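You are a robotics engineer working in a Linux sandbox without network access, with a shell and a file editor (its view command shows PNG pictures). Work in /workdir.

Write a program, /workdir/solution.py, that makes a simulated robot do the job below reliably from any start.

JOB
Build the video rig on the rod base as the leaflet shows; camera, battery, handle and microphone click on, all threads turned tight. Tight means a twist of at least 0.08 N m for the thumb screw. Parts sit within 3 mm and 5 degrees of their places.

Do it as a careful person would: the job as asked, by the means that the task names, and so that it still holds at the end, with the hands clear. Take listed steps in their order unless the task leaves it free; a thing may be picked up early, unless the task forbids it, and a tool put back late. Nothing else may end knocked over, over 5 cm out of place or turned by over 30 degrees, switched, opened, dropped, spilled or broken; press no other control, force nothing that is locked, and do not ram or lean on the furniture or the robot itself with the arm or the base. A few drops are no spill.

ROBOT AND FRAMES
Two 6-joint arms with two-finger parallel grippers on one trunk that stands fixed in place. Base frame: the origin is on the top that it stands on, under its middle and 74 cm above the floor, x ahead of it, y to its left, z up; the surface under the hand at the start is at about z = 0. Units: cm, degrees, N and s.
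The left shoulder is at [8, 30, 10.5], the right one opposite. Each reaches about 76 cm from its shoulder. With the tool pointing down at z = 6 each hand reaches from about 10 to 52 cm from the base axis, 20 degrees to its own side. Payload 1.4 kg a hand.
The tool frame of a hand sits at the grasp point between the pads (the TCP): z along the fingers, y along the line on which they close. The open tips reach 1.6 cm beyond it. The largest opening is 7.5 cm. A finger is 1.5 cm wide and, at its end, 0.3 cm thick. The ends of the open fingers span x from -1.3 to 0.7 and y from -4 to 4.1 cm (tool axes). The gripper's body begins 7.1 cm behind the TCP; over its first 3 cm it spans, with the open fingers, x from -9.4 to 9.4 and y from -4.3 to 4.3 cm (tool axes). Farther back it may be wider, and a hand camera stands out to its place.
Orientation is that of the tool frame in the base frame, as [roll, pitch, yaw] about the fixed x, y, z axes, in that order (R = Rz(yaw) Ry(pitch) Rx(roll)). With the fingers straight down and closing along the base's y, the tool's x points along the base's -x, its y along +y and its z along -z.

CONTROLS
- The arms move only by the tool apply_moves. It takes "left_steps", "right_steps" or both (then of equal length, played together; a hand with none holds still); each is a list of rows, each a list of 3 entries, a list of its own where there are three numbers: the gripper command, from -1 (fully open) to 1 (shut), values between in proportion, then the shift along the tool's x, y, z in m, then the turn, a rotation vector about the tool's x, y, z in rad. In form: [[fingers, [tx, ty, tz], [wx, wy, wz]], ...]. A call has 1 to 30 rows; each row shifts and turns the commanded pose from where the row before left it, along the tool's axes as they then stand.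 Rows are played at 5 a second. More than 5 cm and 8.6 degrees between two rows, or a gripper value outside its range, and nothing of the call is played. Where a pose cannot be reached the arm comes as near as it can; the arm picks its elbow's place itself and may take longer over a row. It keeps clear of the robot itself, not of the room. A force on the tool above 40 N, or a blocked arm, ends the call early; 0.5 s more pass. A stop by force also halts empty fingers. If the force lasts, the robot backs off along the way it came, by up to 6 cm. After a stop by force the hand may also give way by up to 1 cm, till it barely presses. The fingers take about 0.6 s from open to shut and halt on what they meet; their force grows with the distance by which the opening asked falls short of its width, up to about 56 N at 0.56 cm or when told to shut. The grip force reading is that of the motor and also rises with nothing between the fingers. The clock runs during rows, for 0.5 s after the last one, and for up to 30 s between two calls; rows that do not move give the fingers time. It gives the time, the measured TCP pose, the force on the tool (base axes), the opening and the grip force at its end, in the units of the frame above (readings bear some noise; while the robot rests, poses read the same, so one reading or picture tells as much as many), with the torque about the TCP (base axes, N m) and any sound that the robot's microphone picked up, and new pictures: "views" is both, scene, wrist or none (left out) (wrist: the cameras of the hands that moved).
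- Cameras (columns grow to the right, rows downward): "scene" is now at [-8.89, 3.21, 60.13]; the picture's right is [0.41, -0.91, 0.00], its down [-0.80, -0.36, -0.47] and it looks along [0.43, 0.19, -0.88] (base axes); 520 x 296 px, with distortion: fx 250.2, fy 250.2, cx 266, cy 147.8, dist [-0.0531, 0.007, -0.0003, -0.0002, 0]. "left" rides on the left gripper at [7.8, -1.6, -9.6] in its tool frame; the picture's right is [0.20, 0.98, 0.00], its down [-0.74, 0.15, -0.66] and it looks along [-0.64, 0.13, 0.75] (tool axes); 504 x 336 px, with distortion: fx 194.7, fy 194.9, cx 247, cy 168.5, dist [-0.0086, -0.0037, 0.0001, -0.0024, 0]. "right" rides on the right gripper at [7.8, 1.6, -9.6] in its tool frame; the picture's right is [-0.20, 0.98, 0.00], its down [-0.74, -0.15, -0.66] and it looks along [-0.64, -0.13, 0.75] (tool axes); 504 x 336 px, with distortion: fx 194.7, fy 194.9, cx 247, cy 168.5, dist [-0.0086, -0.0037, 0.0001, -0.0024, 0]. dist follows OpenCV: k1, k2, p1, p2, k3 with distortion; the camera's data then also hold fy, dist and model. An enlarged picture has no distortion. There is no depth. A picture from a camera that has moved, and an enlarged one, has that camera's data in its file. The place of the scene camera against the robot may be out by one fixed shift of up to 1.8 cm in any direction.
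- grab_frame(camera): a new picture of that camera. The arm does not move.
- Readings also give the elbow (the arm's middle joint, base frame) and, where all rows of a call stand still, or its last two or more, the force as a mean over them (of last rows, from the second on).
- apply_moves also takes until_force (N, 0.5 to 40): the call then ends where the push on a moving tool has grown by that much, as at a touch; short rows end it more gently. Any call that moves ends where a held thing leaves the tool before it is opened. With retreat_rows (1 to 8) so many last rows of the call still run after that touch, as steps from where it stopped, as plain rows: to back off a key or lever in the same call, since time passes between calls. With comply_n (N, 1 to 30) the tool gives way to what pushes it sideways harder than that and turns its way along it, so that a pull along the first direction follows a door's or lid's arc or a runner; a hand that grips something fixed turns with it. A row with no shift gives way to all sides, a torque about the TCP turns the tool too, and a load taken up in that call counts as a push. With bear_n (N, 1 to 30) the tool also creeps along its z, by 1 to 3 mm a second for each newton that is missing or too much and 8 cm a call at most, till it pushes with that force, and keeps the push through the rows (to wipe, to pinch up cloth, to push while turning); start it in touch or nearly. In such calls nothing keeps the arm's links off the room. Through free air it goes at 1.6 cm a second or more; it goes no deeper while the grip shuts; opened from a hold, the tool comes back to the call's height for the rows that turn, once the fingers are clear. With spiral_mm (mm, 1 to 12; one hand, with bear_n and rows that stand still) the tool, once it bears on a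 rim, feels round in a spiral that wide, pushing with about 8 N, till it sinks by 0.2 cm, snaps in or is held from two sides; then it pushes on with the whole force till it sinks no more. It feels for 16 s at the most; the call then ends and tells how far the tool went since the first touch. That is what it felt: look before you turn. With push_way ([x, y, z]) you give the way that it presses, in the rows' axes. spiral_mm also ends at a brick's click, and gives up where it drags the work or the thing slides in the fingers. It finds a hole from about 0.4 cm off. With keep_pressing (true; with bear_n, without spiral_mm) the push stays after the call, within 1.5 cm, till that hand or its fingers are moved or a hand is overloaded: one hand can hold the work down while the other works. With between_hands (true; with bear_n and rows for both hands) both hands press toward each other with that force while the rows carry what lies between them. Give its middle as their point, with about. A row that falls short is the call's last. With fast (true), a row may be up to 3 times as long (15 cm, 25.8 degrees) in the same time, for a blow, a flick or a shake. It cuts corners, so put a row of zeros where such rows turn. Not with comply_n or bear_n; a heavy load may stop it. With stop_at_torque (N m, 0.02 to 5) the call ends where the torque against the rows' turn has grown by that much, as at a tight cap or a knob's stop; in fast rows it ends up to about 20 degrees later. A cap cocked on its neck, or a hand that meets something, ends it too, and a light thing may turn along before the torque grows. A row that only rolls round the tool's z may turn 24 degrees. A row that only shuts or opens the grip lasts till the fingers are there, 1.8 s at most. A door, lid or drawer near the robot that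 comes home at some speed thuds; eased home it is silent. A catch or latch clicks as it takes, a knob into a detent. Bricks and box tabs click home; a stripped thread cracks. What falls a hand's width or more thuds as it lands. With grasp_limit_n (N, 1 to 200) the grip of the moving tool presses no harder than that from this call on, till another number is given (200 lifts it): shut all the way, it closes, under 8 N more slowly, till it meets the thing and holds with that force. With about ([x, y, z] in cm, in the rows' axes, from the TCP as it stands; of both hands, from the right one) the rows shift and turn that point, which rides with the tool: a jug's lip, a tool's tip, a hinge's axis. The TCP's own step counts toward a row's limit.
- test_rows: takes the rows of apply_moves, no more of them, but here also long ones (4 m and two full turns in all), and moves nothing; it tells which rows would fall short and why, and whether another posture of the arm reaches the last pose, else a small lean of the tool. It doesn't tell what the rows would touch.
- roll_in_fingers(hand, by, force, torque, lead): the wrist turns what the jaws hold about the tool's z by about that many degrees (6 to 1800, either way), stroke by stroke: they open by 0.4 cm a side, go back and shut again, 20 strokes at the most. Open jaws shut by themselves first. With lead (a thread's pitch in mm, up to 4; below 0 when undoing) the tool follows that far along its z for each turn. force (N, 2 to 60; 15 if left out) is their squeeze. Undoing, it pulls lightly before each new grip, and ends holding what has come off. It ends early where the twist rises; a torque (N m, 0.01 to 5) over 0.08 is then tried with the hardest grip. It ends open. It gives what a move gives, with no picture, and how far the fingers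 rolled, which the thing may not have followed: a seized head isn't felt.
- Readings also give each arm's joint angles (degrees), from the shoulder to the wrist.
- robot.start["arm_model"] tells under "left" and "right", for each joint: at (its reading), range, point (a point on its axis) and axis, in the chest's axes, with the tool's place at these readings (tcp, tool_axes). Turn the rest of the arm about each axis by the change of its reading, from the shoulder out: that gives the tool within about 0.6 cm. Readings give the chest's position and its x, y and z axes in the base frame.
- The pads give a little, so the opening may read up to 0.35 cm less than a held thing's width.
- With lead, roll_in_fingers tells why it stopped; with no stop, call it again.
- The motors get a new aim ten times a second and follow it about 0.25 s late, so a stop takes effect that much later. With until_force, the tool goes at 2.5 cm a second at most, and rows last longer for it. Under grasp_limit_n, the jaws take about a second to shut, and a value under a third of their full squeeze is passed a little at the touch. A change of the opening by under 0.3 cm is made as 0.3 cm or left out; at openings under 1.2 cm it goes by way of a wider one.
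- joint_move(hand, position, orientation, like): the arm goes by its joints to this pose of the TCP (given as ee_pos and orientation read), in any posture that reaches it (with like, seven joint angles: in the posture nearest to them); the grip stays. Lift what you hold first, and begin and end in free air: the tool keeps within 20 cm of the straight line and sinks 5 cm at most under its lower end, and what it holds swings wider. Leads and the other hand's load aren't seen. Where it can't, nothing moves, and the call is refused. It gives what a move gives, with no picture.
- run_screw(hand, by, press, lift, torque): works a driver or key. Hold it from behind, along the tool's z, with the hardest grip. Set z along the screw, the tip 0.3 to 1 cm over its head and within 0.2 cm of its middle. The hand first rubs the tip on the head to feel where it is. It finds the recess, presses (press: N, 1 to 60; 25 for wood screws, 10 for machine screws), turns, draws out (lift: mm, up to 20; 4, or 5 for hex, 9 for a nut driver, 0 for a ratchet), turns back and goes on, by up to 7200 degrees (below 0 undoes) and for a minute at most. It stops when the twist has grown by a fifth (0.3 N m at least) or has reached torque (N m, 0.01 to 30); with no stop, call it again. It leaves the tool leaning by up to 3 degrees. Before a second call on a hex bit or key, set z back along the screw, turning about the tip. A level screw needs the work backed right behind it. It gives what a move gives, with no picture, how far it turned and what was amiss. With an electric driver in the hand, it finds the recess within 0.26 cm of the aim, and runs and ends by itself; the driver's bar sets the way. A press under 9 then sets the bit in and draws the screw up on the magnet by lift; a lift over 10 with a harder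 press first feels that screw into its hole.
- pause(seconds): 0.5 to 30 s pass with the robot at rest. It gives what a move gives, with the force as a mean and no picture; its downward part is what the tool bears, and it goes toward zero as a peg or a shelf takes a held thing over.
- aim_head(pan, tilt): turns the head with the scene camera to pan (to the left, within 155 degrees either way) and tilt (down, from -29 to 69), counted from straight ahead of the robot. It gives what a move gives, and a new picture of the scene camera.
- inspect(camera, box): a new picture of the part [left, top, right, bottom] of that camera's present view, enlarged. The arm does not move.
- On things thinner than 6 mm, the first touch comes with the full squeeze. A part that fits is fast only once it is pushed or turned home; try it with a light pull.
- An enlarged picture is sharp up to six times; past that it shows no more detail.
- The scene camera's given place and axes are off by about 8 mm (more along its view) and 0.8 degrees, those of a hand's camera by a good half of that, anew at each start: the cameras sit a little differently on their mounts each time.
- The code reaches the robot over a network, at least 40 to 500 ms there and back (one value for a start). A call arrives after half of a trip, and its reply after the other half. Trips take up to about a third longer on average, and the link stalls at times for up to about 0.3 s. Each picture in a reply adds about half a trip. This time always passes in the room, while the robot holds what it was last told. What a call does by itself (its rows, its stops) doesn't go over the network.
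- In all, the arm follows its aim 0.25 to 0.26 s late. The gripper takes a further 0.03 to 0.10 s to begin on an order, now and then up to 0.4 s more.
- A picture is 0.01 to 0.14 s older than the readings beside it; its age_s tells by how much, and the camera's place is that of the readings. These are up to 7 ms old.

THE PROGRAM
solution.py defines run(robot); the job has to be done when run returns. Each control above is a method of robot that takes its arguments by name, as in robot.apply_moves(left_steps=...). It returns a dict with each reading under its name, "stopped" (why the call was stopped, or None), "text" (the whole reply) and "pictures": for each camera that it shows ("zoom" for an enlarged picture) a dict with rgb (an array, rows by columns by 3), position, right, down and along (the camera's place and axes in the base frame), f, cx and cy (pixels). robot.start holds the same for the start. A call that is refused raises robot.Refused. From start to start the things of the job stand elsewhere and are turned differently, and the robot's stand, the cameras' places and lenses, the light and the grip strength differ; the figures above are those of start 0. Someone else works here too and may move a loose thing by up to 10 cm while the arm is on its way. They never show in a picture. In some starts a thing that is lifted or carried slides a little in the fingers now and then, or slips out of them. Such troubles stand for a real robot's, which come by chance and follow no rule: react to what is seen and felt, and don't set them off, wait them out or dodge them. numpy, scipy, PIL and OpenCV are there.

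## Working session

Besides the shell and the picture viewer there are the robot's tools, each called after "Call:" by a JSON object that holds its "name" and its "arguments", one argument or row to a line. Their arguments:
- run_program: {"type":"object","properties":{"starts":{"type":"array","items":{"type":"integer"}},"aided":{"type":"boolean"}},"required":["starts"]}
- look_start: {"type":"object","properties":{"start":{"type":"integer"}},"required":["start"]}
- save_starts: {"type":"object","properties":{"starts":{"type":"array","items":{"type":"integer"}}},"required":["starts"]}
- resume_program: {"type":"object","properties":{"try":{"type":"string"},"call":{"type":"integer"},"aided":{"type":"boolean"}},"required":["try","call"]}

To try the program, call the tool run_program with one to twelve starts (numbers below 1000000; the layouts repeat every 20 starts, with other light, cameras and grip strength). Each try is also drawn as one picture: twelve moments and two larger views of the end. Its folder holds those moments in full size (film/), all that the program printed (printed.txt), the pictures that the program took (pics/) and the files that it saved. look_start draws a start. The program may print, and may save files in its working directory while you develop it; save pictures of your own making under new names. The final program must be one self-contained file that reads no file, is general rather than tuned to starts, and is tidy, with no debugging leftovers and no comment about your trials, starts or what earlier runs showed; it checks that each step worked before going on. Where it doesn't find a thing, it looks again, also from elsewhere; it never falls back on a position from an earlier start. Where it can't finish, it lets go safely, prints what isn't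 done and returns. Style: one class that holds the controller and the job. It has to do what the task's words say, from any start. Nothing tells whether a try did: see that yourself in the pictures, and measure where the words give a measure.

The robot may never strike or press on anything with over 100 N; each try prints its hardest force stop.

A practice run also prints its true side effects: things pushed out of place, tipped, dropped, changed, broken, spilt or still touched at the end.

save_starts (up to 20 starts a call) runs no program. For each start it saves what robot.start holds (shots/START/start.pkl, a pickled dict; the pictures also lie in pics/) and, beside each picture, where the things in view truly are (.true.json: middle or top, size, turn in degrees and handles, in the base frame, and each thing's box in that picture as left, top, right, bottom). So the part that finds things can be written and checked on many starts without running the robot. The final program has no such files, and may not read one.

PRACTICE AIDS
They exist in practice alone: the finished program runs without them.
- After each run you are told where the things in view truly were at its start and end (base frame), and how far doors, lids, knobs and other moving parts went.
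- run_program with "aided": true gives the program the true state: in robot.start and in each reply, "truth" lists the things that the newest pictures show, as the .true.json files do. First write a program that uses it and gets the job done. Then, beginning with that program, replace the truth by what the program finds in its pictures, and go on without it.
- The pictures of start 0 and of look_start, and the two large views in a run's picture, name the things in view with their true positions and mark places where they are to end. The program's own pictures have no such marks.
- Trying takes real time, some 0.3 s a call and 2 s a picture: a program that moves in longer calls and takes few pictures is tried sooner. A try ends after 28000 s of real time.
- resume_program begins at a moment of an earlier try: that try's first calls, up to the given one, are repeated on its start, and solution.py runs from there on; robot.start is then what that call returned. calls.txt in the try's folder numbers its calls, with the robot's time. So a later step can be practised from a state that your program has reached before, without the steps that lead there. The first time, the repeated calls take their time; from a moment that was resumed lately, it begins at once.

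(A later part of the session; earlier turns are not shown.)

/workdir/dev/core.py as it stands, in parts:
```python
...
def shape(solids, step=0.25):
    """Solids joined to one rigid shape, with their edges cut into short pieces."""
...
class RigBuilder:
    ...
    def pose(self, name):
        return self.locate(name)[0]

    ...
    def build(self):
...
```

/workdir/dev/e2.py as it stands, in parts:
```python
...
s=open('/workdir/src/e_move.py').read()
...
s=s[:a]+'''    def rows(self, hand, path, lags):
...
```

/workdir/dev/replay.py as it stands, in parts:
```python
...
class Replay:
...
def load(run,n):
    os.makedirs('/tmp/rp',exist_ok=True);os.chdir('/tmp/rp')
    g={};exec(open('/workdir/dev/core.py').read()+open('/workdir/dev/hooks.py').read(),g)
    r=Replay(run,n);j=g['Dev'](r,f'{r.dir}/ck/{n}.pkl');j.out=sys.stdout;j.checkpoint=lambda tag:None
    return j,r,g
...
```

```bash
cd /workdir; cat src/h_job.py dev/hooks.py dev/x5.py
```

```text
    # ------------------------------------------------------------ the job

    def prepare(self):
        """Clear the view, find everything and learn the arms' errors."""
        for hand in HANDS:
            now = self.joints(hand)
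            self.glide(hand, [now, raised(now), raised(parked(hand)), parked(hand)])
        self.find_bench()
        self.search(self.tiles(), self.missing())
        self.headroom = 7.0 * bool(self.missing())
        for hand in HANDS:
            self.calibrate(hand)
        self.margin, self.headroom = 1.5, 0.0
        self.free_base()
        self.look_around()

    def look_around(self):
        """Look from above with the hands' cameras for the parts that are still missing."""
        spots = np.array([(14, 2), (14, 26), (14, -22), (-3, -22), (-3, 28), (8, 44), (8, -36), (-12, 2), (2, 12), (2, -10)])
        for name in set(self.missing()) & set(self.last_seen):
            spots = spots[np.argsort(np.linalg.norm(spots - self.last_seen[name][:2], axis=1))]
        for x, y in spots + self.rng.uniform(-2, 2, spots.shape):
            hand = "left" if y > self.values["stand"][1, 3] else "right"
            if not self.missing() or any(map(self.held, HANDS)):
                break
            self.park(other_hand(hand))
            self.headroom = 10.0
            try:
                seen = self.peer(hand, np.array([x, y, 1.0]), 30, [])
            finally:
                self.headroom = 0.0
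            if seen:
                view = self.take(hand)
                self.observe_bench([view])
                self.search([view], self.missing())

    def survey(self):
        """Check that the loose parts still lie where they were, and find those that do not."""
        self.park(*HANDS)
        views = self.tiles()
        self.observe_bench(views, [(0.4, 3), (3, 12)])
        for name in self.loose():
            if self.shows("scene", name) > 0.5 and not any(self.match(view, name, 0.8) for view in views):
                self.doubt(name, 0.1, 1.0)
                if not self.regard(name, "scene", least=0.75):
                    self.forget(name)
        self.search(views, self.missing())
        if self.last_seen:
            self.look_around()
            self.last_seen = {}

    def bring(self, name, goals, moves=None):
        """Take a part to one of its goals, planning anew after each grasp."""
        for count in range(12):
            moves = moves if moves and not count else self.plan(name, goals)
            if not moves:
                raise RuntimeError(f"no way to move the {name}")
            self.doing = name, moves[0]
            if self.parents[name] != moves[0].hand:
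                self.pick(name, moves[0])
            elif moves[0].to is None:
                self.doing = name, moves[1]
                self.hand_over(name, moves[1])
            elif self.put(name, moves[0]) and moves[0].to.final:
                return
        raise RuntimeError(f"the {name} took too many grasps")

    def set_aside(self, name):
        self.bring(name, self.free_places(name, final=True))

    def goal(self, step):
        kind, carrier, at, way = STEPS[step]
        return make_place(frame(at), unit(way), np.linalg.norm(way), self.pose(carrier), final=True, carrier=carrier,
                          step=step, steepness=-0.999 if kind == "screw" else 0.5)

    def fetch(self, step):
        """Bring the handiest part for a step to its place, after clearing what is in its way."""
        def spares():
            return [name for name in self.parts if PARTS.get(name) == STEPS[step][0] and name not in self.entered]
        for name in filter(None, map(self.held, HANDS)):
            if name not in spares() or self.in_the_way(name, self.goal(step)):
                self.set_aside(name)
        if not spares():
            self.park(*HANDS)
            self.look_around()
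        for attempt in range(7):
            names = [name for name in spares() if self.parents[name] in HANDS] or spares()
            if not names:
                raise RuntimeError(f"the {step} was not found")
            goal = self.goal(step)
            plans = {name: self.plan(name, [goal]) for name in names}
            name = min(names, key=lambda name: plans[name][0].total if plans[name] else np.inf)
            blockers = self.in_the_way(name, goal)
            if plans[name] and not blockers:
                return self.bring(name, [goal], plans[name])
            if self.parents[name] in HANDS:
                self.set_aside(name)
            elif attempt == 0 and not blockers:
                self.verify(name)
            else:
                near = self.neighbours(name, goal)
                blockers = blockers or [other for other in near if self.plan(name, [goal], [other])][:1]
                other = next((other for other in blockers + near if self.plan(other, self.free_places(other, final=True))), None)
                if other is None:
                    break
                self.set_aside(other)
        raise RuntimeError(f"no way to bring the {step} to its place")

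    def verify(self, name):
        """Make sure where a part lies, or give it up as lost."""
        self.doubt(name, 0.2, 3)
        if not self.confirm(name):
            self.forget(name)
        elif name not in self.entered:
            self.ground(name)
        elif self.gap(name, self.entered[name].to) > self.entered[name].to.depth + 0.2:
            del self.entered[name]

    def error(self, name):
        """How far a part is from its place, as a share of what is allowed."""
        axis, pose, goal = self.parts[name].axis, self.pose(name), self.short_of(self.entered[name].to, 0)
        angle = apart(pose, goal)[1] if axis is None else np.degrees(np.linalg.norm((pose - goal)[:3, axis]))
        return max(np.linalg.norm(self.middle(name) - self.middle(name, goal)) / 0.3, angle / 5)

    def adjust(self, name):
        """Take hold of a part that is in its opening again, till it sits where it should."""
        move, allowance = self.entered[name], 0.0
        for _ in range(4):
            if self.parents[name] not in HANDS:
                if self.error(name) < 0.7 and (PARTS[name] != "screw" or name in self.tight):
                    return
                self.doing = name, move
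                self.seize(name, move)
            self.finish(name, move.to, allowance)
            self.leave(name, move)
            allowance = np.clip(allowance - 0.7 * self.gap(name, move.to), -0.5, 0.5)
        if self.error(name) > 1:
            raise RuntimeError(f"the {name} does not sit in its place")

    def click_on(self, name):
        """Press a part that stands on its seat till it has snapped in."""
        move, tried = self.entered[name], []
        if self.parents[name] in HANDS:
            self.finish(name, move.to)
            self.leave(name, move)
        while not self.clicked(name):
            if len(tried) == 3 and self.gap(name, move.to) < 0.08 and self.error(name) < 0.7:
                self.snaps = list(PRESS_POINTS).index(name) + 1
            elif len(tried) == 3 or self.error(name) > 2:
                del self.entered[name]
                raise RuntimeError(f"the {name} did not click on")
            else:
                self.click(name, tried)

    def fit(self, step):
        """Do one step of the leaflet, or what is left of it."""
        def begun():
            return next((name for name, move in self.entered.items() if move.to.step == step), None)
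        if begun() is None:
            self.survey()
            self.fetch(step)
        name = begun()
        if name in PRESS_POINTS:
            self.click_on(name)
        else:
            self.adjust(name)
        self.placed[step], self.doing = name, (None, None)

    def blame(self, name, move):
        """Make the grasp that was in use, and those like it, dearer for later plans."""
        distance, angle = apart(self.parts[name].spins[:, None] @ move.grasp, self.parts[name].grasps)
        self.mishaps[name] = self.mishaps.get(name, 0) + 1.2 * np.any((distance < 1.5) & (angle < 17), 0)
        if self.parents[name] == other_hand(move.hand):
            self.fumbles.append(name)

    def check_hold(self, hand, move):
        """Grip again; a part that is gone may have dropped into its place, or else is lost."""
        name = self.held(hand)
        self.set_fingers(hand, 0, grasp_limit_n=200)
        if self.opening(hand) > EMPTY:
            self.doubt(name, 0.3, 5)
            self.review(name, hand)
        elif move.to and move.to.step and apart(self.pose(name), self.short_of(move.to, 0))[0] < move.to.depth + 2:
            self.entered[name] = move
            self.release(name, move.to)
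        else:
            self.forget(name)

    def recover(self, start_over):
        """After a mishap, stop pushing, get clear, and see where the part in question is."""
        name, move = self.doing
        if name in self.parts:
            self.blame(name, move)
        for hand in filter(self.held, HANDS):
            self.check_hold(hand, move)
        self.relax(*HANDS)
        for hand in filter(self.idle, HANDS):
            self.set_fingers(hand, min(self.opening(hand) + 1.0, WIDEST))
            with contextlib.suppress(RuntimeError):
                self.withdraw(hand)
        if name in self.parts and self.parents[name] not in HANDS:
            self.verify(name)
        elif name in self.parts and start_over and (name not in self.entered or move.to.depth > 2):
            if self.entered.pop(name, None):
                self.shake(move.hand, self.line(move.hand, shifted(self.pose(move.hand), move.to.way), 0.4), 1.4, 5)
            self.set_aside(name)

    def persist(self, action, *arguments):
        """Try something a few times, recovering in between; tells whether it worked."""
        for attempt in range(9):
            try:
                if attempt:
                    self.recover(attempt % 2 == 0)
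                action(*arguments)
                return True
            except (RuntimeError, self.robot.Refused) as trouble:
                print(f"Trouble: {trouble}.")
        return False

    def look_over(self):
        """See the parts that are only slid on once more, and take up the steps of those that have shifted again."""
        self.park(*HANDS)
        for name in ("hood", "green filter", "orange filter"):
            if name in self.parts:
                self.verify(name)
            if name not in self.entered or self.error(name) > 0.8:
                self.placed.pop(name, None)

    def stand_down(self):
        """Set down what the hands hold and take them clear."""
        for name in filter(None, map(self.held, HANDS)):
            if name in self.entered:
                self.leave(name, self.entered[name])
            else:
                self.set_aside(name)
        self.park(*HANDS)

    def steps_left(self):
        return [step for step in STEPS if step not in self.placed]

    def build(self):
        going = self.persist(self.prepare)
        for last in (False, False, True):
            going = going and self.steps_left() and all(self.persist(self.fit, step) for step in self.steps_left())
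            if going and not last:
                self.persist(self.look_over)
        self.persist(self.stand_down)
        print("Not done: " + ", ".join(self.steps_left()) + "." if self.steps_left() else "The rig is built.")


def run(robot):
    RigBuilder(robot).build()
import pickle, os, time, sys, glob
np.set_printoptions(suppress=True, linewidth=170, precision=2)
class Tap:
    def __init__(s, robot):
        s.last = robot.start; s.r, s.n, s.log, s.start, s.Refused, s.truth, s.pics = robot, 0, [], robot.start, robot.Refused, {}, 0
        s.keep(robot.start)
    def keep(s, r):
        for t in r.get('truth') or []:
            if 'centre' in t: s.truth.setdefault(t['name'], []).append(t)
    def __getattr__(s, name):
        def call(**k):
            r = getattr(s.r, name)(**k); s.n += 1; s.pics += len(r.get('pictures') or {})
            s.log.append((s.n, name, k, {a: b for a, b in r.items() if a not in ('pictures',)}))
            s.keep(r); s.last = r
            return r
        return call
def overlay(view, items, label, size=420):
    im = np.uint8(255 * (view.image.clip(0, 255) / 255) ** .7)
    im = cv2.resize(im, None, fx=2, fy=2, interpolation=cv2.INTER_CUBIC)[..., ::-1].copy()
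    for px, f in items:
        for p, k in zip(px, f):
            cv2.circle(im, tuple(np.int32(((p + .5) * 2 - .5) * 8)), 10, (255, 255, 0) if k < 0 else (0, 255, 0) if k > .5 else (255, 0, 255), -1, cv2.LINE_AA, 3)
    cv2.putText(im, label[:70], (4, 22), 0, .7, (255, 0, 0), 2, cv2.LINE_AA)
    return im
class Dev(RigBuilder):
    verbose = 1
    def __init__(s, robot, resume=None):
        tap = Tap(robot); os.makedirs('ov', exist_ok=True); os.makedirs('ck', exist_ok=True)
        s.out = open('log.txt', 'w', buffering=1); s.t0 = time.time()
        if resume:
            d = pickle.load(open(resume, 'rb')); tap.n = d.pop('n'); s.__dict__.update(d); s.robot = tap
            s.lenses = {k: dict(v, rgb=np.zeros(v['rgb'], np.uint8)) if isinstance(v['rgb'], tuple) else v for k, v in s.lenses.items()}
            s.kinds = kinds_of_parts(); s.parts = {n: s.kinds[PARTS[n]] for n in s.parts if n != 'base'}
            s.stand, s.keep_out = stand_shape(), keep_out_shape(); s.free_base(); s.troubles = 0
            s.building_room = shape([box(both(7), (-12, 27), (0, 20), "white")], 5)
        else: RigBuilder.__init__(s, tap)
    def log(s, *a): print(f"[{s.robot.n} {s.reply['t']:.0f}s {time.time()-s.t0:.0f}r]", *a, file=s.out)
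    def checkpoint(s, tag):
        d = {k: v for k, v in s.__dict__.items() if k not in ('robot', 'kinds', 'bench', 'stand', 'keep_out', 'furniture', 'building_room', 'out', 't0', 'quiet', 'trial')}
        d['parts'] = list(s.parts); d['n'] = s.robot.n
        d['lenses'] = {k: dict(v, rgb=np.shape(v['rgb'])) for k, v in s.lenses.items()}; d['reply'] = dict(s.reply, pictures={})
        pickle.dump(d, open(f'ck/{s.robot.n}.pkl', 'wb'))
        if tag: s.log('CHECKPOINT', tag)
    def put(s, name, move):
        s.move, s.name = move, name; s.log('PUT', name, move.hand, move.to.step, to_twist(move.to.pose)); return RigBuilder.put(s, name, move)
    def pick(s, name, move):
        s.move, s.name = move, name; s.log('PICK', name, move.hand, 'w', move.width, 'grasp', move.grasp[:3, 3], move.grasp[:3, 2]); return RigBuilder.pick(s, name, move)
    def truth(s, word):
        return [(t['centre'], t['yaw'], t['tilt']) for t in s.robot.last.get('truth') or [] if word in t['name']]
    def finish_log(s):
        s.checkpoint('end')
        pickle.dump(s.robot.log, open('calls.pkl', 'wb')); s.log('END pics', s.robot.pics)
    def take(s, *a, **k):
        v = RigBuilder.take(s, *a, **k); v.n = s.robot.n; v.items = []; v.label = f'{v.n} {v.camera}'
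        if v.camera in HANDS:
            d = np.linalg.norm(v.given[:3, 3] - (s.tool_reading(v.camera) @ frame((7.8, -1.6 * SIDE[v.camera], -9.6)))[:3, 3])
            if d > .2: s.log(f'  STILL MOVING {d:.2f}')
        return v
    trial = None
    def observe(s, view, name, *a, **k):
        if s.trial is not None:
            fit = RigBuilder.observe(s, view, name, *a, **k); s.trial.append((s.values, view, fit)); return fit
        before = s.relation(name, view.camera + ' camera')[0]
        fit = RigBuilder.observe(s, view, name, *a, **k); s.report(view, name, fit, before); return fit
    def follow(s, views, name, slips, *a, **k):
        before = [s.relation(name, v.camera + ' camera')[0] for v in views]; s.trial = []
        try: seen = RigBuilder.follow(s, views, name, slips, *a, **k)
        finally: trial, s.trial = s.trial, None
        for v, b in zip(views, before):
            s.report(v, name, next((f for vals, w, f in trial if vals is s.values and w is v), None), b, ' SLIP' * (trial[0][0] is not s.values))
        return seen
    def report(s, view, name, fit, before, note=''):
        after = s.relation(name, view.camera + ' camera')[0]; m = s.model(name)
        d = np.linalg.norm(carry(after, m.middle[None]) - carry(before, m.middle[None]))
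        if not hasattr(view, 'items'): view.items = []; view.n = s.robot.n; view.label = ''
        if fit:
            s.log(f'  see {view.camera}:{name} share {fit.share:.2f} n {fit.count} surprise {fit.surprise:.1f} moved {d:.2f}cm {apart(before, after)[1]:.1f}deg' + (f' colour {fit.colour:.2f}' if name in s.parts else '') + note)
            view.items.append((project(view, carry(after, fit.pieces.at)), fit.found))
        else:
            pc = pieces_in_view(view, m, after, s.screen(view.camera, name))
            s.log(f'  see {view.camera}:{name} FAILED n {len(pc.at)}' + note); view.items.append((pc.pixel, np.full(len(pc.at), -1)))
        view.label += f' {name}' + ('' if fit else '!')
        if name not in ('bench',) or 'base' not in s.parts: cv2.imwrite(f'ov/{view.n:04d}.jpg', overlay(view, view.items, view.label))
    def identify(s, view, name, near, reach):
        ok = RigBuilder.identify(s, view, name, near, reach)
        s.log('identify', name, np.array(near), ok, to_twist(s.pose(name)) if ok else '')
        if not ok: cv2.imwrite(f'ov/{view.n:04d}.jpg', overlay(view, [], f'{view.n} no {name}'))
        return ok
    def set_fingers(s, *a, **k):
        if s.margin < 2: s.checkpoint('')
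        s.quiet = True
        try: RigBuilder.set_fingers(s, *a, **k)
        finally: s.quiet = False
    quiet = False
    def push(s, hand, posture, forces):
        RigBuilder.push(s, hand, posture, forces); s.log('  push', forces[-1], s.reply[hand + '_contact_force'], s.pose(hand)[:3, 3], np.degrees(s.lag(hand)))
    def play(s, orders, **o):
        if s.margin < 2 and not s.quiet: s.checkpoint('')
        try: return RigBuilder.play(s, orders, **o)
        finally:
            r = s.reply; extra = s.extra()
            for hand, (rows, aim) in orders.items():
                if s.verbose > 1 or o or extra or not np.any([row[1] for row in rows]): s.log('  play', hand, len(rows), {k: np.round(v, 2).tolist() for k, v in o.items()}, 'lag', np.degrees(s.lag(hand)), 'F', r[hand + '_contact_force'], 'w', r[hand + '_grip_width'], extra)
    def assume_lag(s, hand, lags):
        d = np.degrees(lags - s.lag(hand)); RigBuilder.assume_lag(s, hand, lags)
        if np.abs(d).max() > 1: s.log('  resync', hand, s.held(hand), d)
    def leave(s, name, move):
        try: RigBuilder.leave(s, name, move)
        finally: s.log('LEFT', name, to_twist(s.pose(name)), 'off', np.array(apart(s.pose(name), s.short_of(move.to, 0))), s.truth(name.rstrip(' 12').split()[-1 if 'filter' not in name else 0]))
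    def fit(s, step):
        s.checkpoint('STEP ' + step); RigBuilder.fit(s, step); name = s.placed[step]
        s.log('DONE', step, name, f'error {s.error(name):.2f}', s.truth(name.rstrip(' 12').split()[-1 if 'filter' not in name else 0]))
    def persist(s, action, *arguments):
        def wrapped(*a):
            try: action(*a)
            except (RuntimeError, s.robot.Refused) as e:
                import traceback; s.log('TROUBLE', e, [f.name for f in traceback.extract_tb(e.__traceback__)][1:]); s.checkpoint('trouble'); s.troubles = getattr(s, 'troubles', 0) + 1
                if s.troubles > s.patience: raise SystemError('patience')
                raise
        return RigBuilder.persist(s, wrapped, *arguments)
    patience = 99
    def recover(s, over):
        s.log('RECOVER', over)
        try: RigBuilder.recover(s, over)
        except (RuntimeError, s.robot.Refused) as e: s.log('TROUBLE IN RECOVER', e); raise
    def forget(s, name): s.log('FORGET', name); RigBuilder.forget(s, name)
    def extra(s): return [l for l in s.reply['text'].split('\n') if not l.startswith(('t:', 'left_', 'right_', 'chest', 'head', 'left joints', 'right joints', 'stops so far'))]
    def advance(s, name, place, gap, *a, **k):
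        g = RigBuilder.advance(s, name, place, gap, *a, **k); h = s.parents[name]; t = s.short_of(place, g) @ inverse(s.values[name]); e = s.pose(h) @ inverse(t)
        s.log(f'  advance to {gap:.2f} got {g:.2f} lag', np.degrees(s.lag(h)), 'F', s.reply[h + '_contact_force'], 'side', (s.pose(h) - t)[:3, 3], np.degrees(to_twist(e)[3:])); return g
    def verify(s, name):
        RigBuilder.verify(s, name); s.log('VERIFY', name, name in s.parts, to_twist(s.pose(name)), f'error {s.error(name):.2f}' if name in s.entered else '', s.truth(name.rstrip(' 12').split()[-1 if 'filter' not in name else 0]))
    def look_across(s, name, place):
        s.log('ACROSS', name); RigBuilder.look_across(s, name, place)
    def settle(s, hand, tool, tolerance, points=np.zeros((1, 3)), *a):
        n = s.robot.n; RigBuilder.settle(s, hand, tool, tolerance, points, *a); e = carry(s.pose(hand), points) - carry(tool, points)
        s.log(f'  settle in {s.robot.n-n}', e.mean(0), f'{np.linalg.norm(e, axis=1).max():.2f}')
    def route(s, hand, goal):
        t = time.time(); p = RigBuilder.route(s, hand, goal); s.log(f'  route {hand} {len(p)} nodes {time.time()-t:.1f}s to', np.degrees(goal).round()); return p
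    def plan(s, name, *a, **k):
        t = time.time(); p = RigBuilder.plan(s, name, *a, **k)
        s.log(f'PLAN {name} {time.time()-t:.1f}s', show_plan(s, name, p)); return p
def show_plan(j, name, p):
    if not p: return 'FAIL'
    lean = lambda T: int(np.degrees(np.arccos(-T[2, 2])))
    return f'{lean(j.pose(name) @ p[0].grasp)}>' + ' '.join(m.hand[0] + ('H' if m.to is None else ('' if m.to.final else 'S' if m.to.depth else 'T') + str(lean(m.to.pose @ m.turn @ m.grasp))) for m in p) + f':{p[0].total-REGRASP*len(p):.1f}'
def run(robot):
    import io, traceback
    j=Dev(robot);j.patience=14
    try:
        with contextlib.redirect_stdout(j.out): j.build()
    except BaseException: j.log('CRASH', traceback.format_exc()[-900:])
    finally: j.finish_log()
    print('left', j.steps_left()[:1], 'troubles', getattr(j, 'troubles', 0))
```

```bash
cd /workdir/dev; cat vt.py; cat t35.py; cat replay.py; ls; ls ../runs | tail -30; ls ../shots | head -50
```

```text
import pickle,json,sys,collections,time,core
from core import *
from PIL import Image
np.set_printoptions(suppress=True,linewidth=170,precision=2)
KINDS=kinds_of_parts();ST,KO=stand_shape(),keep_out_shape();BE=bench_shapes(holder_solids());BASE=SimpleNamespace(model=shape(base_solids()),axis=None,faintest=.3)
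def state(ck):
    j=RigBuilder.__new__(RigBuilder);d=pickle.load(open(ck,'rb'));lag=d.pop('lag',None);j.__dict__.update(d)
    j.kinds=KINDS;j.parts={n:KINDS[PARTS[n]] for n in d['parts'] if n!='base'};j.parts['base']=BASE;j.stand,j.keep_out=ST,KO;j.bench,j.furniture=BE
    j.building_room=shape([box(both(7),(-12,27),(0,20),"white")],5)
    j.lenses={k:dict(v,rgb=np.zeros(v['rgb'],np.uint8)) for k,v in j.lenses.items()}
    if lag is not None:
        j.aims=dict(j.motors)
        for h in HANDS: j.assume_lag(h,lag[h])
    return j
def picture(j,f,cam):
    d=json.load(open(f[:-4]+'.json'));d['rgb']=np.array(Image.open(f).convert('RGB'));d.setdefault('f',d.get('fx'))
    v=make_view(d);v.camera,v.board=cam,j.board[cam];return v
def bench(kinds=None):
    res=collections.defaultdict(list)
    for ck,f,cam,name,n in pickle.load(open('/workdir/dev/vset.pkl','rb')):
        if kinds and PARTS[name] not in kinds: continue
        j=state(ck)
        if name not in j.parts: continue
        v=picture(j,f,cam);j.doubt(name,.15,2.5);m=j.model(name);seen=j.relation(name,cam+' camera')[0]
        def off(fit): 
            return np.abs(np.sum((project(v,carry(seen,fit.pieces.at))-project(v,carry(fit.pose,fit.pieces.at)))*fit.pieces.normal,1)*fit.pieces.depth/v.f).mean()
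        fit=j.match(v,name,.3,1)
        if fit is None: res[PARTS[name],cam=='scene'].append((np.nan,)*4);continue
        j.doubt(name,1.2,15);other=j.match(v,name,.3,2)
        gain=(other.support-fit.support-15-.05*abs(fit.support)) if other and off(other)>.05 else -99
        res[PARTS[name],cam=='scene'].append((fit.share,off(fit),fit.surprise,gain>0))
    for k,r in res.items():
        r=np.array(r,float);ok=~np.isnan(r[:,0]);print(f'{k[0][:7]:7s} {"sc" if k[1] else "ha"} n{len(r)} fail{(~ok).sum()} share {np.nanmean(r[:,0]):.2f} min {np.nanmin(r[:,0]):.2f} off {np.nanmean(r[:,1])*100:.1f} max {np.nanmax(r[:,1])*100:.1f} sur {np.nanmean(r[:,2]):.1f} slips {np.nansum(r[:,3]):.0f}')
def boosted(k):
    def edge_candidates(view, pieces, reach):
        steps = np.arange(-reach - 2, reach + 2.5, 1.0)
        along = pieces.normal[:, ::-1] * [1, -1]
        profile = 0
        for aside in (-2, -1, 0, 1, 2):
            at = (pieces.pixel + aside * along)[:, None] + steps[:, None] * pieces.normal[:, None]
            profile = profile + cv2.remap(view.image, at.astype(np.float32), None, cv2.INTER_LINEAR, borderMode=cv2.BORDER_REPLICATE) / 5
        change = profile[:, 2:] - profile[:, :-2]
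        level = profile[:, 2:] + profile[:, :-2] + 50
        tint = change - level * (change.sum(2) / level.sum(2))[..., None]
        change = change + (k - 1) * tint
        slope = np.linalg.norm(change, axis=2)
        contrast = np.linalg.norm(change / level, axis=2)[:, 1:-1]
        before, here, after = slope[:, :-2], slope[:, 1:-1], slope[:, 2:]
        peak = (here > before) & (here >= after)
        place = steps[2:-2] + np.where(peak, 0.5 * (after - before) / np.maximum(2 * here - before - after, 1e-6), 0)
        return place, peak * np.clip((contrast - 0.025) / 0.15, 0, 1)
    return edge_candidates
if __name__=='__main__':
    bench(sys.argv[1:])
from replay import *
j,r,g=load('047_start1',57);globals().update({k:v for k,v in g.items() if not k.startswith('__')})
while r.by[r.n+1][1]=='apply_moves': skip(j,r)
j.aims=dict(j.motors)
v=j.take('left');j.observe_bench([v]);z=j.take('left',np.zeros((1,3)))
print(r.n,v.board,j.board)
kind=j.kinds['rod'];eye=j.pose('left camera');j.mask_known(z)
steps=np.arange(-3,3.1,.3);near=np.array([18,29.6])
for sc,pose in guesses(z,eye,kind.model,0,kind.rests,corners(steps,steps,0)[:,:2]+near,j.surface_height,10):
    fit=track(z,kind.model,inverse(eye)@pose,looseness(kind,pose,*RESTING),j.rng,j.screen('left','x'))
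    print(round(sc,2),to_twist(pose),fit.count,fit.share,colour_match(z,kind.model,fit.pose,j.screen('left','x')),fit.support)
m=colour_maps(z)[COLOURS.index('steel')]
cv2.imwrite('/tmp/o.png',np.hstack([z.image[...,::-1].clip(0,255),np.repeat(m[...,None]*255,3,2)]).astype(np.uint8))
lv=np.log(z.image/z.board+.06)-np.log(1.06);lv=np.stack([lv.mean(2),lv[...,0]-lv[...,1]+.075,lv[...,2]-lv[...,1]-.19],-1)
for p in ((170,250),(170,258),(170,242),(170,300),(100,100)): print(p,z.image[p],lv[p])
ims=[]
for sc,pose in guesses(z,eye,kind.model,0,kind.rests,corners(steps,steps,0)[:,:2]+near,j.surface_height,10)[1:2]:
    fit=track(z,kind.model,inverse(eye)@pose,looseness(kind,pose,*RESTING),j.rng,j.screen('left','x'))
    print(to_twist(eye@fit.pose))
    ims.append(overlay(z,[(project(z,carry(fit.pose,fit.pieces.at)),fit.found)],''))
    pc=fit.pieces;place,con=edge_candidates(z,pc,8)
    for k in range(5,len(pc.at),12): print(pc.pixel[k],pc.shiny[k],con[k].round(1))
cv2.imwrite('/tmp/o.png',np.vstack(ims))
import pickle,glob,json,os,sys,numpy as np
from PIL import Image
class Replay:
    class Refused(Exception): pass
    def __init__(s,run,n):
        s.dir=sorted(glob.glob(f'/workdir/runs/{run}*'))[0];s.log=pickle.load(open(s.dir+'/calls.pkl','rb'));s.start={'truth':[]}
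        pics=sorted(glob.glob(s.dir+'/pics/*.png'),key=lambda f:int(os.path.basename(f).split('_')[0]))
        calls=[c[0] for c in s.log if c[1] in('grab_frame','inspect','aim_head')]
        s.pic=dict(zip(calls,pics[-len(calls):]));s.n=n;s.by={c[0]:c for c in s.log}
    def __getattr__(s,name):
        def call(**k):
            s.n+=1;c=s.by[s.n];assert c[1]==name,(s.n,c[1],name);r=dict(c[3]);r['pictures']={}
            if s.n in s.pic:
                f=s.pic[s.n];d=json.load(open(f[:-4]+'.json'));d['rgb']=np.array(Image.open(f).convert('RGB'));d.setdefault('f',d.get('fx'))
                r['pictures']={os.path.basename(f)[:-4].split('_')[1]:d}
            return r
        return call
def load(run,n):
    os.makedirs('/tmp/rp',exist_ok=True);os.chdir('/tmp/rp')
    g={};exec(open('/workdir/dev/core.py').read()+open('/workdir/dev/hooks.py').read(),g)
    r=Replay(run,n);j=g['Dev'](r,f'{r.dir}/ck/{n}.pkl');j.out=sys.stdout;j.checkpoint=lambda tag:None
    return j,r,g
def skip(j,r):
    "play the next logged move without planning it"
    c=r.by[r.n+1];j.note(getattr(j.robot,c[1])(**c[2]))
__pycache__
arm.pkl
boot.py
boot2.py
build.py
core.py
db.pkl
dt.sh
e1.py
e2.py
e3.py
e4.py
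e5.py
e6.py
ed.py
fit.py
geo.py
hooks.py
hv.pkl
k2.py
kin.py
lay.py
lg.sh
mkset.py
models.py
mont.py
ov.py
replay.py
sm.sh
st.py
t10.py
t11.py
t12.py
t13.py
t14.py
t15.py
t16.py
t17.py
t18.py
t19.py
t2.py
t20.py
t21.py
t22.py
t23.py
t24.py
t25.py
t26.py
t27.py
t28.py
t29.py
t3.py
t30.py
t31.py
t32.py
t33.py
t34.py
t35.py
t4.py
t5.py
t6.py
t7.py
t8.py
t9.py
viz.py
vset.pkl
vt.py
x1.py
x2.py
x3.py
x4.py
x5.py
037_start4
038_start4
039_start4
040_start4
041_start4
042_start4
043_start4
044_start4
045_start0
045_start1
045_start2
045_start3
045_start5
045_start6
045_start7
045_start8
046_start3
046_start5
047_start0
047_start1
047_start10
047_start11
047_start12
047_start2
047_start4
047_start5
047_start6
047_start7
047_start8
047_start9
0
1
10
11
12
13
14
15
16
17
18
19
2
3
4
5
6
7
8
9
```

```bash
cd /workdir/dev; cp core.py core047.py; cp hooks.py hooks047.py; grep -c . ../runs/047_start1/log.txt; grep -n "identify rod" ../runs/047_start*/log.txt | cut -c9-150 | head -120; ls ../runs/047_start1; ls ../runs/047_start1/pics | head -8
```

```text
726
047_start0/log.txt:20:[18 28s 396r] identify rod 1 [18.4  38.4   1.55] True [18.1  37.94  1.56  0.    0.    2.88]
047_start0/log.txt:22:[19 28s 427r] identify rod 2 [-2.4  17.2   1.55] True [-2.7  17.05  1.58  0.01 -0.   -1.04]
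047_start1/log.txt:20:[18 27s 366r] identify rod 1 [-1.2  27.6   1.55] True [-1.33 27.46  1.58  0.   -0.   -1.21]
047_start1/log.txt:21:[19 27s 382r] identify rod 2 [26.4  -2.4   0.75] False 
047_start1/log.txt:22:[20 27s 384r] identify rod 2 [26.8  -5.6   0.75] False 
047_start1/log.txt:63:[57 202s 554r] identify rod 2 [-16.8   42.     0.75] False 
047_start1/log.txt:67:[60 207s 564r] identify rod 2 [18.   29.6   1.55] False 
047_start1/log.txt:69:[61 207s 568r] identify rod 2 [26.   22.8   0.75] True [25.46 22.61  0.75 -0.   -0.    0.08]
047_start1/log.txt:80:[67 219s 588r] identify rod 2 [26.4  -2.4   0.75] False 
047_start1/log.txt:85:[71 231s 612r] identify rod 2 [-10.4   22.     0.75] True [-11.2   21.92   0.83   0.    -0.    -1.42]
047_start1/log.txt:154:[113 317s 830r] identify rod 2 [26.4  -2.4   0.75] False 
047_start1/log.txt:159:[117 332s 847r] identify rod 2 [ 23.6  -41.6    0.75] True [ 24.32 -40.64   0.5   -0.07   0.05  -1.6 ]
047_start1/log.txt:290:[191 496s 1170r] identify rod 2 [26.8  -5.6   0.75] False 
047_start1/log.txt:291:[192 496s 1171r] identify rod 2 [26.4  -0.8   0.75] False 
047_start1/log.txt:296:[196 510s 1188r] identify rod 2 [-11.2  -34.4    0.75] True [-11.2  -34.68   0.78   0.22   0.23   1.69]
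047_start1/log.txt:339:[225 608s 1274r] identify rod 2 [26.4  -2.4   0.75] False 
047_start1/log.txt:344:[229 622s 1288r] identify rod 2 [ 10.4  -41.6    0.75] True [ 10.33 -41.46   0.74  -0.04   0.16  -2.58]
047_start1/log.txt:395:[257 720s 1373r] identify rod 2 [25.2  10.8   0.75] False 
047_start1/log.txt:396:[258 720s 1375r] identify rod 2 [26.4  -2.4   0.75] False 
047_start1/log.txt:401:[262 732s 1387r] identify rod 2 [ -6.8  -32.     1.55] True [ -9.62 -31.56   1.61   0.26   0.22   1.43]
047_start1/log.txt:461:[300 857s 1498r] identify rod 2 [26.4  -2.4   0.75] False 
047_start1/log.txt:466:[304 871s 1508r] identify rod 2 [ 11.6  -42.     0.75] True [ 10.37 -40.03   0.82  -0.03  -0.01   0.55]
047_start1/log.txt:515:[331 962s 1580r] identify rod 2 [26.8  -5.6   0.75] False 
047_start1/log.txt:516:[332 962s 1581r] identify rod 2 [26.4  -2.4   0.75] False 
047_start1/log.txt:520:[336 975s 1590r] identify rod 2 [ -5.2  -41.2    0.75] False 
047_start1/log.txt:522:[337 975s 1591r] identify rod 2 [ -8.   -35.6    1.55] True [ -8.51 -35.74   1.58  -0.22   0.2   -1.43]
047_start1/log.txt:581:[375 1102s 1690r] identify rod 2 [26.8  -5.6   0.75] False 
047_start1/log.txt:582:[376 1102s 1691r] identify rod 2 [26.4  -2.8   0.75] False 
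047_start1/log.txt:587:[380 1117s 1703r] identify rod 2 [ 11.2  -41.6    0.75] True [  9.77 -39.28   0.97   0.08   0.02   0.55]
047_start1/log.txt:643:[414 1232s 1793r] identify rod 2 [26.8  -5.6   0.75] False 
047_start1/log.txt:644:[415 1232s 1794r] identify rod 2 [26.4  -2.4   0.75] False 
047_start1/log.txt:650:[419 1244s 1807r] identify rod 2 [  8.4  -48.     0.75] True [  8.52 -49.65   0.77   0.03  -0.28  -2.97]
047_start1/log.txt:706:[450 1338s 1874r] identify rod 2 [25.2  10.8   0.75] False 
047_start1/log.txt:707:[451 1338s 1875r] identify rod 2 [26.4  -2.8   0.75] False 
047_start1/log.txt:712:[455 1351s 1884r] identify rod 2 [-10.8  -39.2    0.75] True [-10.03 -38.97   0.83  -0.12   0.11  -1.39]
047_start10/log.txt:22:[18 27s 379r] identify rod 1 [16.8  40.8   1.55] True [16.14 40.67  1.56 -0.   -0.    1.67]
047_start10/log.txt:23:[19 27s 399r] identify rod 2 [ 26.   -15.2    0.75] False 
047_start10/log.txt:24:[20 27s 402r] identify rod 2 [26.8  -0.4   0.75] False 
047_start10/log.txt:25:[21 27s 406r] identify rod 2 [26.8  10.    0.75] False 
047_start10/log.txt:65:[55 198s 571r] identify rod 2 [-22.   -26.8    0.75] False 
047_start10/log.txt:66:[56 198s 575r] identify rod 2 [ 26.8  -26.4    0.75] False 
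047_start10/log.txt:71:[62 225s 614r] identify rod 2 [26.8  -8.4   0.75] False 
047_start10/log.txt:72:[63 225s 619r] identify rod 2 [ 27.2  -13.2    0.75] False 
047_start10/log.txt:73:[64 225s 625r] identify rod 2 [26.    5.6   0.75] False 
047_start10/log.txt:74:[65 225s 631r] identify rod 2 [26.4  10.8   0.75] False 
047_start10/log.txt:80:[71 253s 668r] identify rod 2 [ 27.2  -17.6    0.75] True [ 27.14 -17.53   0.93  -0.2    0.    -0.07]
047_start10/log.txt:91:[77 264s 691r] identify rod 2 [ 26.   -15.2    0.75] False 
047_start10/log.txt:92:[78 264s 695r] identify rod 2 [26.8  -0.    0.75] False 
047_start10/log.txt:93:[79 264s 698r] identify rod 2 [25.6  11.2   0.75] False 
047_start10/log.txt:98:[83 278s 727r] identify rod 2 [ 10.4  -46.4    0.75] True [ 10.44 -45.36   0.69  -0.02  -0.26   3.06]
047_start10/log.txt:168:[133 406s 923r] identify rod 2 [ 26.   -16.     0.75] False 
047_start10/log.txt:169:[134 406s 926r] identify rod 2 [26.8  -0.    0.75] False 
047_start10/log.txt:170:[135 406s 927r] identify rod 2 [25.6  11.2   0.75] False 
047_start10/log.txt:174:[138 418s 937r] identify rod 2 [ -2.4  -45.6    0.75] False 
047_start10/log.txt:176:[139 418s 940r] identify rod 2 [ 18.4  -24.     1.55] True [ 17.96 -23.87   1.58   0.    -0.    -1.14]
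047_start10/log.txt:220:[161 463s 1049r] identify rod 2 [ 26.   -16.4    0.75] False 
047_start10/log.txt:221:[162 463s 1052r] identify rod 2 [26.8  -0.4   0.75] False 
047_start10/log.txt:222:[163 463s 1055r] identify rod 2 [26.8  10.    0.75] False 
047_start10/log.txt:227:[167 482s 1074r] identify rod 2 [  5.2  -40.     0.75] True [  5.31 -39.26   0.76  -0.     0.     2.93]
047_start10/log.txt:258:[181 517s 1128r] identify rod 2 [ 26.   -16.4    0.75] False 
047_start10/log.txt:259:[182 517s 1130r] identify rod 2 [26.8  -0.4   0.75] False 
047_start10/log.txt:260:[183 517s 1131r] identify rod 2 [25.6  11.2   0.75] False 
047_start10/log.txt:264:[186 528s 1146r] identify rod 2 [-10.8   -2.8    0.75] False 
047_start10/log.txt:265:[187 528s 1147r] identify rod 2 [-10.8    0.4    0.75] False 
047_start10/log.txt:267:[188 528s 1150r] identify rod 2 [ -6.4  -47.2    0.75] True [ -6.82 -47.45   0.69  -0.13  -0.31   2.36]
047_start10/log.txt:298:[202 564s 1205r] identify rod 2 [ 26.   -16.8    0.75] False 
047_start10/log.txt:299:[203 564s 1208r] identify rod 2 [26.8  -0.4   0.75] False 
047_start10/log.txt:300:[204 564s 1211r] identify rod 2 [25.6  11.2   0.75] False 
047_start10/log.txt:305:[207 575s 1222r] identify rod 2 [ -6.4  -47.6    0.75] True [ -7.23 -48.44   0.67  -0.12  -0.29   2.37]
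047_start10/log.txt:336:[221 610s 1263r] identify rod 2 [ 26.   -16.4    0.75] False 
047_start10/log.txt:337:[222 610s 1264r] identify rod 2 [26.8  -0.4   0.75] False 
047_start10/log.txt:338:[223 610s 1265r] identify rod 2 [25.6  11.2   0.75] False 
047_start10/log.txt:344:[226 620s 1273r] identify rod 2 [ -3.6  -41.2    0.75] False 
047_start10/log.txt:347:[227 620s 1276r] identify rod 2 [ -0.4  -45.2    0.75] True [ -4.37 -47.16   0.76  -0.04   0.02  -0.73]
047_start10/log.txt:378:[241 655s 1318r] identify rod 2 [ 26.   -16.4    0.75] False 
047_start10/log.txt:379:[242 655s 1319r] identify rod 2 [26.8  -0.4   0.75] False 
047_start10/log.txt:380:[243 655s 1321r] identify rod 2 [26.8  10.    0.75] False 
047_start10/log.txt:385:[246 666s 1334r] identify rod 2 [ -6.   -41.6    0.75] True [ -5.05 -45.55   0.82   0.1    0.28   2.42]
047_start10/log.txt:416:[260 700s 1371r] identify rod 2 [25.6  -2.8   0.75] False 
047_start10/log.txt:417:[261 700s 1372r] identify rod 2 [ 26.   -16.4    0.75] False 
047_start10/log.txt:418:[262 700s 1374r] identify rod 2 [26.8  -0.4   0.75] False 
047_start10/log.txt:419:[263 700s 1375r] identify rod 2 [26.   11.2   0.75] False 
047_start10/log.txt:423:[266 711s 1385r] identify rod 2 [ -6.   -41.6    0.75] False 
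047_start10/log.txt:424:[267 711s 1387r] identify rod 2 [-10.   -42.8    0.75] False 
047_start10/log.txt:425:[268 711s 1390r] identify rod 2 [ -0.8  -40.8    0.75] False 
047_start10/log.txt:426:[269 711s 1392r] identify rod 2 [25.6   8.8   0.75] False 
047_start10/log.txt:428:[270 711s 1395r] identify rod 2 [ 25.2  -17.6    0.75] True [ 26.18 -16.95   0.81  -0.02   0.16  -3.04]
047_start10/log.txt:481:[293 786s 1482r] identify rod 2 [ 26.   -16.4    0.75] False 
047_start10/log.txt:482:[294 786s 1483r] identify rod 2 [26.8  -0.4   0.75] False 
047_start10/log.txt:483:[295 786s 1484r] identify rod 2 [25.6  11.2   0.75] False 
047_start10/log.txt:490:[299 800s 1493r] identify rod 2 [  8.   -42.     0.75] True [  7.07 -42.49   0.73  -0.11  -0.57   2.86]
047_start10/log.txt:528:[318 845s 1532r] identify rod 2 [ 26.   -16.4    0.75] False 
047_start10/log.txt:529:[319 845s 1533r] identify rod 2 [26.8  -0.4   0.75] False 
047_start10/log.txt:530:[320 845s 1534r] identify rod 2 [25.6  11.2   0.75] False 
047_start10/log.txt:535:[323 856s 1542r] identify rod 2 [ 21.2  -11.2    0.75] False 
047_start10/log.txt:536:[324 856s 1543r] identify rod 2 [-10.8   -3.2    0.75] False 
047_start10/log.txt:537:[325 856s 1544r] identify rod 2 [ -2.8  -41.2    0.75] False 
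047_start10/log.txt:539:[326 856s 1545r] identify rod 2 [-10.8    1.6    0.75] False 
047_start10/log.txt:543:[329 863s 1551r] identify rod 2 [ 27.6  -23.2    0.75] False 
047_start10/log.txt:544:[330 863s 1552r] identify rod 2 [-10.8   -6.8    0.75] False 
047_start10/log.txt:546:[331 863s 1553r] identify rod 2 [ 27.2  -17.2    0.75] True [ 27.08 -16.04   1.03  -0.     0.03  -3.13]
047_start11/log.txt:23:[18 27s 441r] identify rod 1 [12.4  32.4   1.55] True [12.36 32.55  1.68  0.   -0.03 -3.06]
047_start11/log.txt:25:[19 27s 455r] identify rod 2 [ 4.4  38.8   1.55] True [ 4.1  38.38  1.62  0.01 -0.    0.01]
047_start12/log.txt:20:[18 26s 421r] identify rod 1 [-8.8  32.4   1.55] True [-8.52 32.69  1.56 -0.    0.   -1.24]
047_start12/log.txt:22:[19 26s 438r] identify rod 2 [11.2  35.2   1.55] True [11.07 34.9   1.56 -0.    0.   -3.04]
047_start2/log.txt:21:[18 27s 418r] identify rod 1 [-7.6  25.6   1.55] True [-7.43 25.49  1.56 -0.    0.   -1.86]
047_start2/log.txt:22:[19 27s 430r] identify rod 2 [26.8   8.    0.75] False 
047_start2/log.txt:24:[20 27s 438r] identify rod 2 [14.4  35.2   1.55] True [14.54 35.49  1.7   0.02  0.01  0.78]
047_start4/log.txt:20:[18 26s 402r] identify rod 1 [14.8  44.8   1.55] True [15.14 44.83  1.59 -0.    0.01 -2.47]
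047_start4/log.txt:21:[19 26s 425r] identify rod 2 [24.8  30.4   0.75] False 
047_start4/log.txt:23:[20 26s 432r] identify rod 2 [ 0.8  20.8   1.55] True [ 0.79 21.01  1.54 -0.    0.01  1.09]
047_start5/log.txt:22:[18 28s 462r] identify rod 1 [16.   43.6   1.55] True [16.46 43.66  1.48 -0.01  0.01 -1.29]
047_start5/log.txt:24:[19 28s 478r] identify rod 2 [-7.6  21.2   1.55] True [-7.39 21.3   1.54  0.    0.    2.25]
047_start6/log.txt:21:[18 26s 375r] identify rod 1 [-6.8  30.8   1.55] True [-6.67 30.72  1.56  0.01 -0.03 -2.64]
047_start6/log.txt:23:[19 26s 397r] identify rod 2 [17.2  38.    1.55] True [17.53 37.71  1.53 -0.    0.   -1.93]
047_start7/log.txt:20:[18 28s 393r] identify rod 1 [-6.8  44.    1.55] True [-6.86 44.03  1.51  0.   -0.   -1.17]
047_start7/log.txt:22:[19 28s 422r] identify rod 2 [16.   33.2   1.55] True [16.29 33.41  1.54  0.   -0.   -2.65]
047_start7/log.txt:70:[55 204s 578r] identify rod 1 [-6.8  44.    1.55] True [-6.86 44.03  1.49  0.01 -0.   -1.17]
047_start7/log.txt:262:[177 496s 1093r] identify rod 1 [-6.8  44.    1.55] True [-6.92 44.01  1.51 -0.   -0.    1.98]
047_start7/log.txt:444:[274 695s 1484r] identify rod 1 [25.6  -2.    0.75] False 
calls.pkl
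calls.txt
ck
film
film.png
log.txt
ov
pics
printed.txt
solution.py
000_left.json
000_left.png
000_right.json
000_right.png
000_scene.json
000_scene.png
009_scene.json
009_scene.png
```

```bash
cd /workdir/dev; mkdir -p idset; cat > t36.py <<'EOF'
import sys,pickle,os,glob,copy
from replay import *
run=sys.argv[1];last=int(sys.argv[2])
os.makedirs('/tmp/rp'+run,exist_ok=True);os.chdir('/tmp/rp'+run)
g={};exec(open('/workdir/dev/core047.py').read()+open('/workdir/dev/hooks047.py').read(),g)
r=Replay(run,0) if False else Replay.__new__(Replay)
r.dir='/workdir/runs/'+run;r.log=pickle.load(open(r.dir+'/calls.pkl','rb'))
pics=sorted(glob.glob(r.dir+'/pics/*.png'),key=lambda f:int(os.path.basename(f).split('_')[0]))
calls=[c[0] for c in r.log if c[1] in('grab_frame','inspect','aim_head')]
r.pic=dict(zip(calls,pics[-len(calls):]));r.n=0;r.by={c[0]:c for c in r.log}
r.start=pickle.load(open('/workdir/shots/%s/start.pkl'%run.split('start')[1],'rb'))
D=g['Dev']
def state(s):
    d={k:v for k,v in s.__dict__.items() if k not in ('robot','kinds','bench','stand','keep_out','furniture','building_room','out','t0','quiet','trial','checkpoint')}
    d['parts']=list(s.parts);d['n']=s.robot.n
    d['lenses']={k:dict(v,rgb=np.shape(v['rgb'])) for k,v in s.lenses.items()};d['reply']=dict(s.reply,pictures={})
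    return copy.deepcopy(d)
def light(v):
    return dict(image=v.image.astype(np.uint8),f=v.f,centre=v.centre,size=v.size,given=v.given,camera=v.camera,board=v.board)
class E(D):
    def identify(s,view,name,near,reach):
        st=state(s);ok=D.identify(s,view,name,near,reach)
        pickle.dump((st,light(view),name,near,reach,ok,s.pose(name) if ok else None),open(f'/workdir/dev/idset/i_{run}_{s.robot.n}.pkl','wb'))
        if s.robot.n>last: raise SystemExit
        return ok
    def search(s,views,names):
        if names: pickle.dump((state(s),[light(v) for v in views],names),open(f'/workdir/dev/idset/s_{run}_{s.robot.n}.pkl','wb'))
        D.search(s,views,names)
    def calibrate(s,hand):
        if last<30: raise SystemExit
        D.calibrate(s,hand)
    def checkpoint(s,t): pass
j=E(r)
try: j.build()
except (SystemExit,AssertionError) as e: print(run,'end',r.n,repr(e))
EOF
(for s in 0 2 4 5 6 7; do python3 t36.py 047_start$s 29; done; python3 t36.py 047_start1 200) > /tmp/a.log 2>&1 &
(for s in 8 9 11 12; do python3 t36.py 047_start$s 29; done; python3 t36.py 047_start10 230) > /tmp/b.log 2>&1; wait; grep -v Trouble /tmp/a.log /tmp/b.log; ls idset | wc -l
```

```text
/tmp/a.log:047_start0 end 21 SystemExit()
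/tmp/a.log:047_start2 end 22 SystemExit()
/tmp/a.log:047_start4 end 22 SystemExit()
/tmp/a.log:047_start5 end 21 SystemExit()
/tmp/a.log:047_start6 end 21 SystemExit()
/tmp/a.log:047_start7 end 21 SystemExit()
/tmp/a.log:047_start1 end 225 SystemExit()
/tmp/b.log:047_start8 end 22 SystemExit()
/tmp/b.log:047_start9 end 22 SystemExit()
/tmp/b.log:047_start11 end 21 SystemExit()
/tmp/b.log:047_start12 end 21 SystemExit()
/tmp/b.log:047_start10 end 241 SystemExit()
236
```

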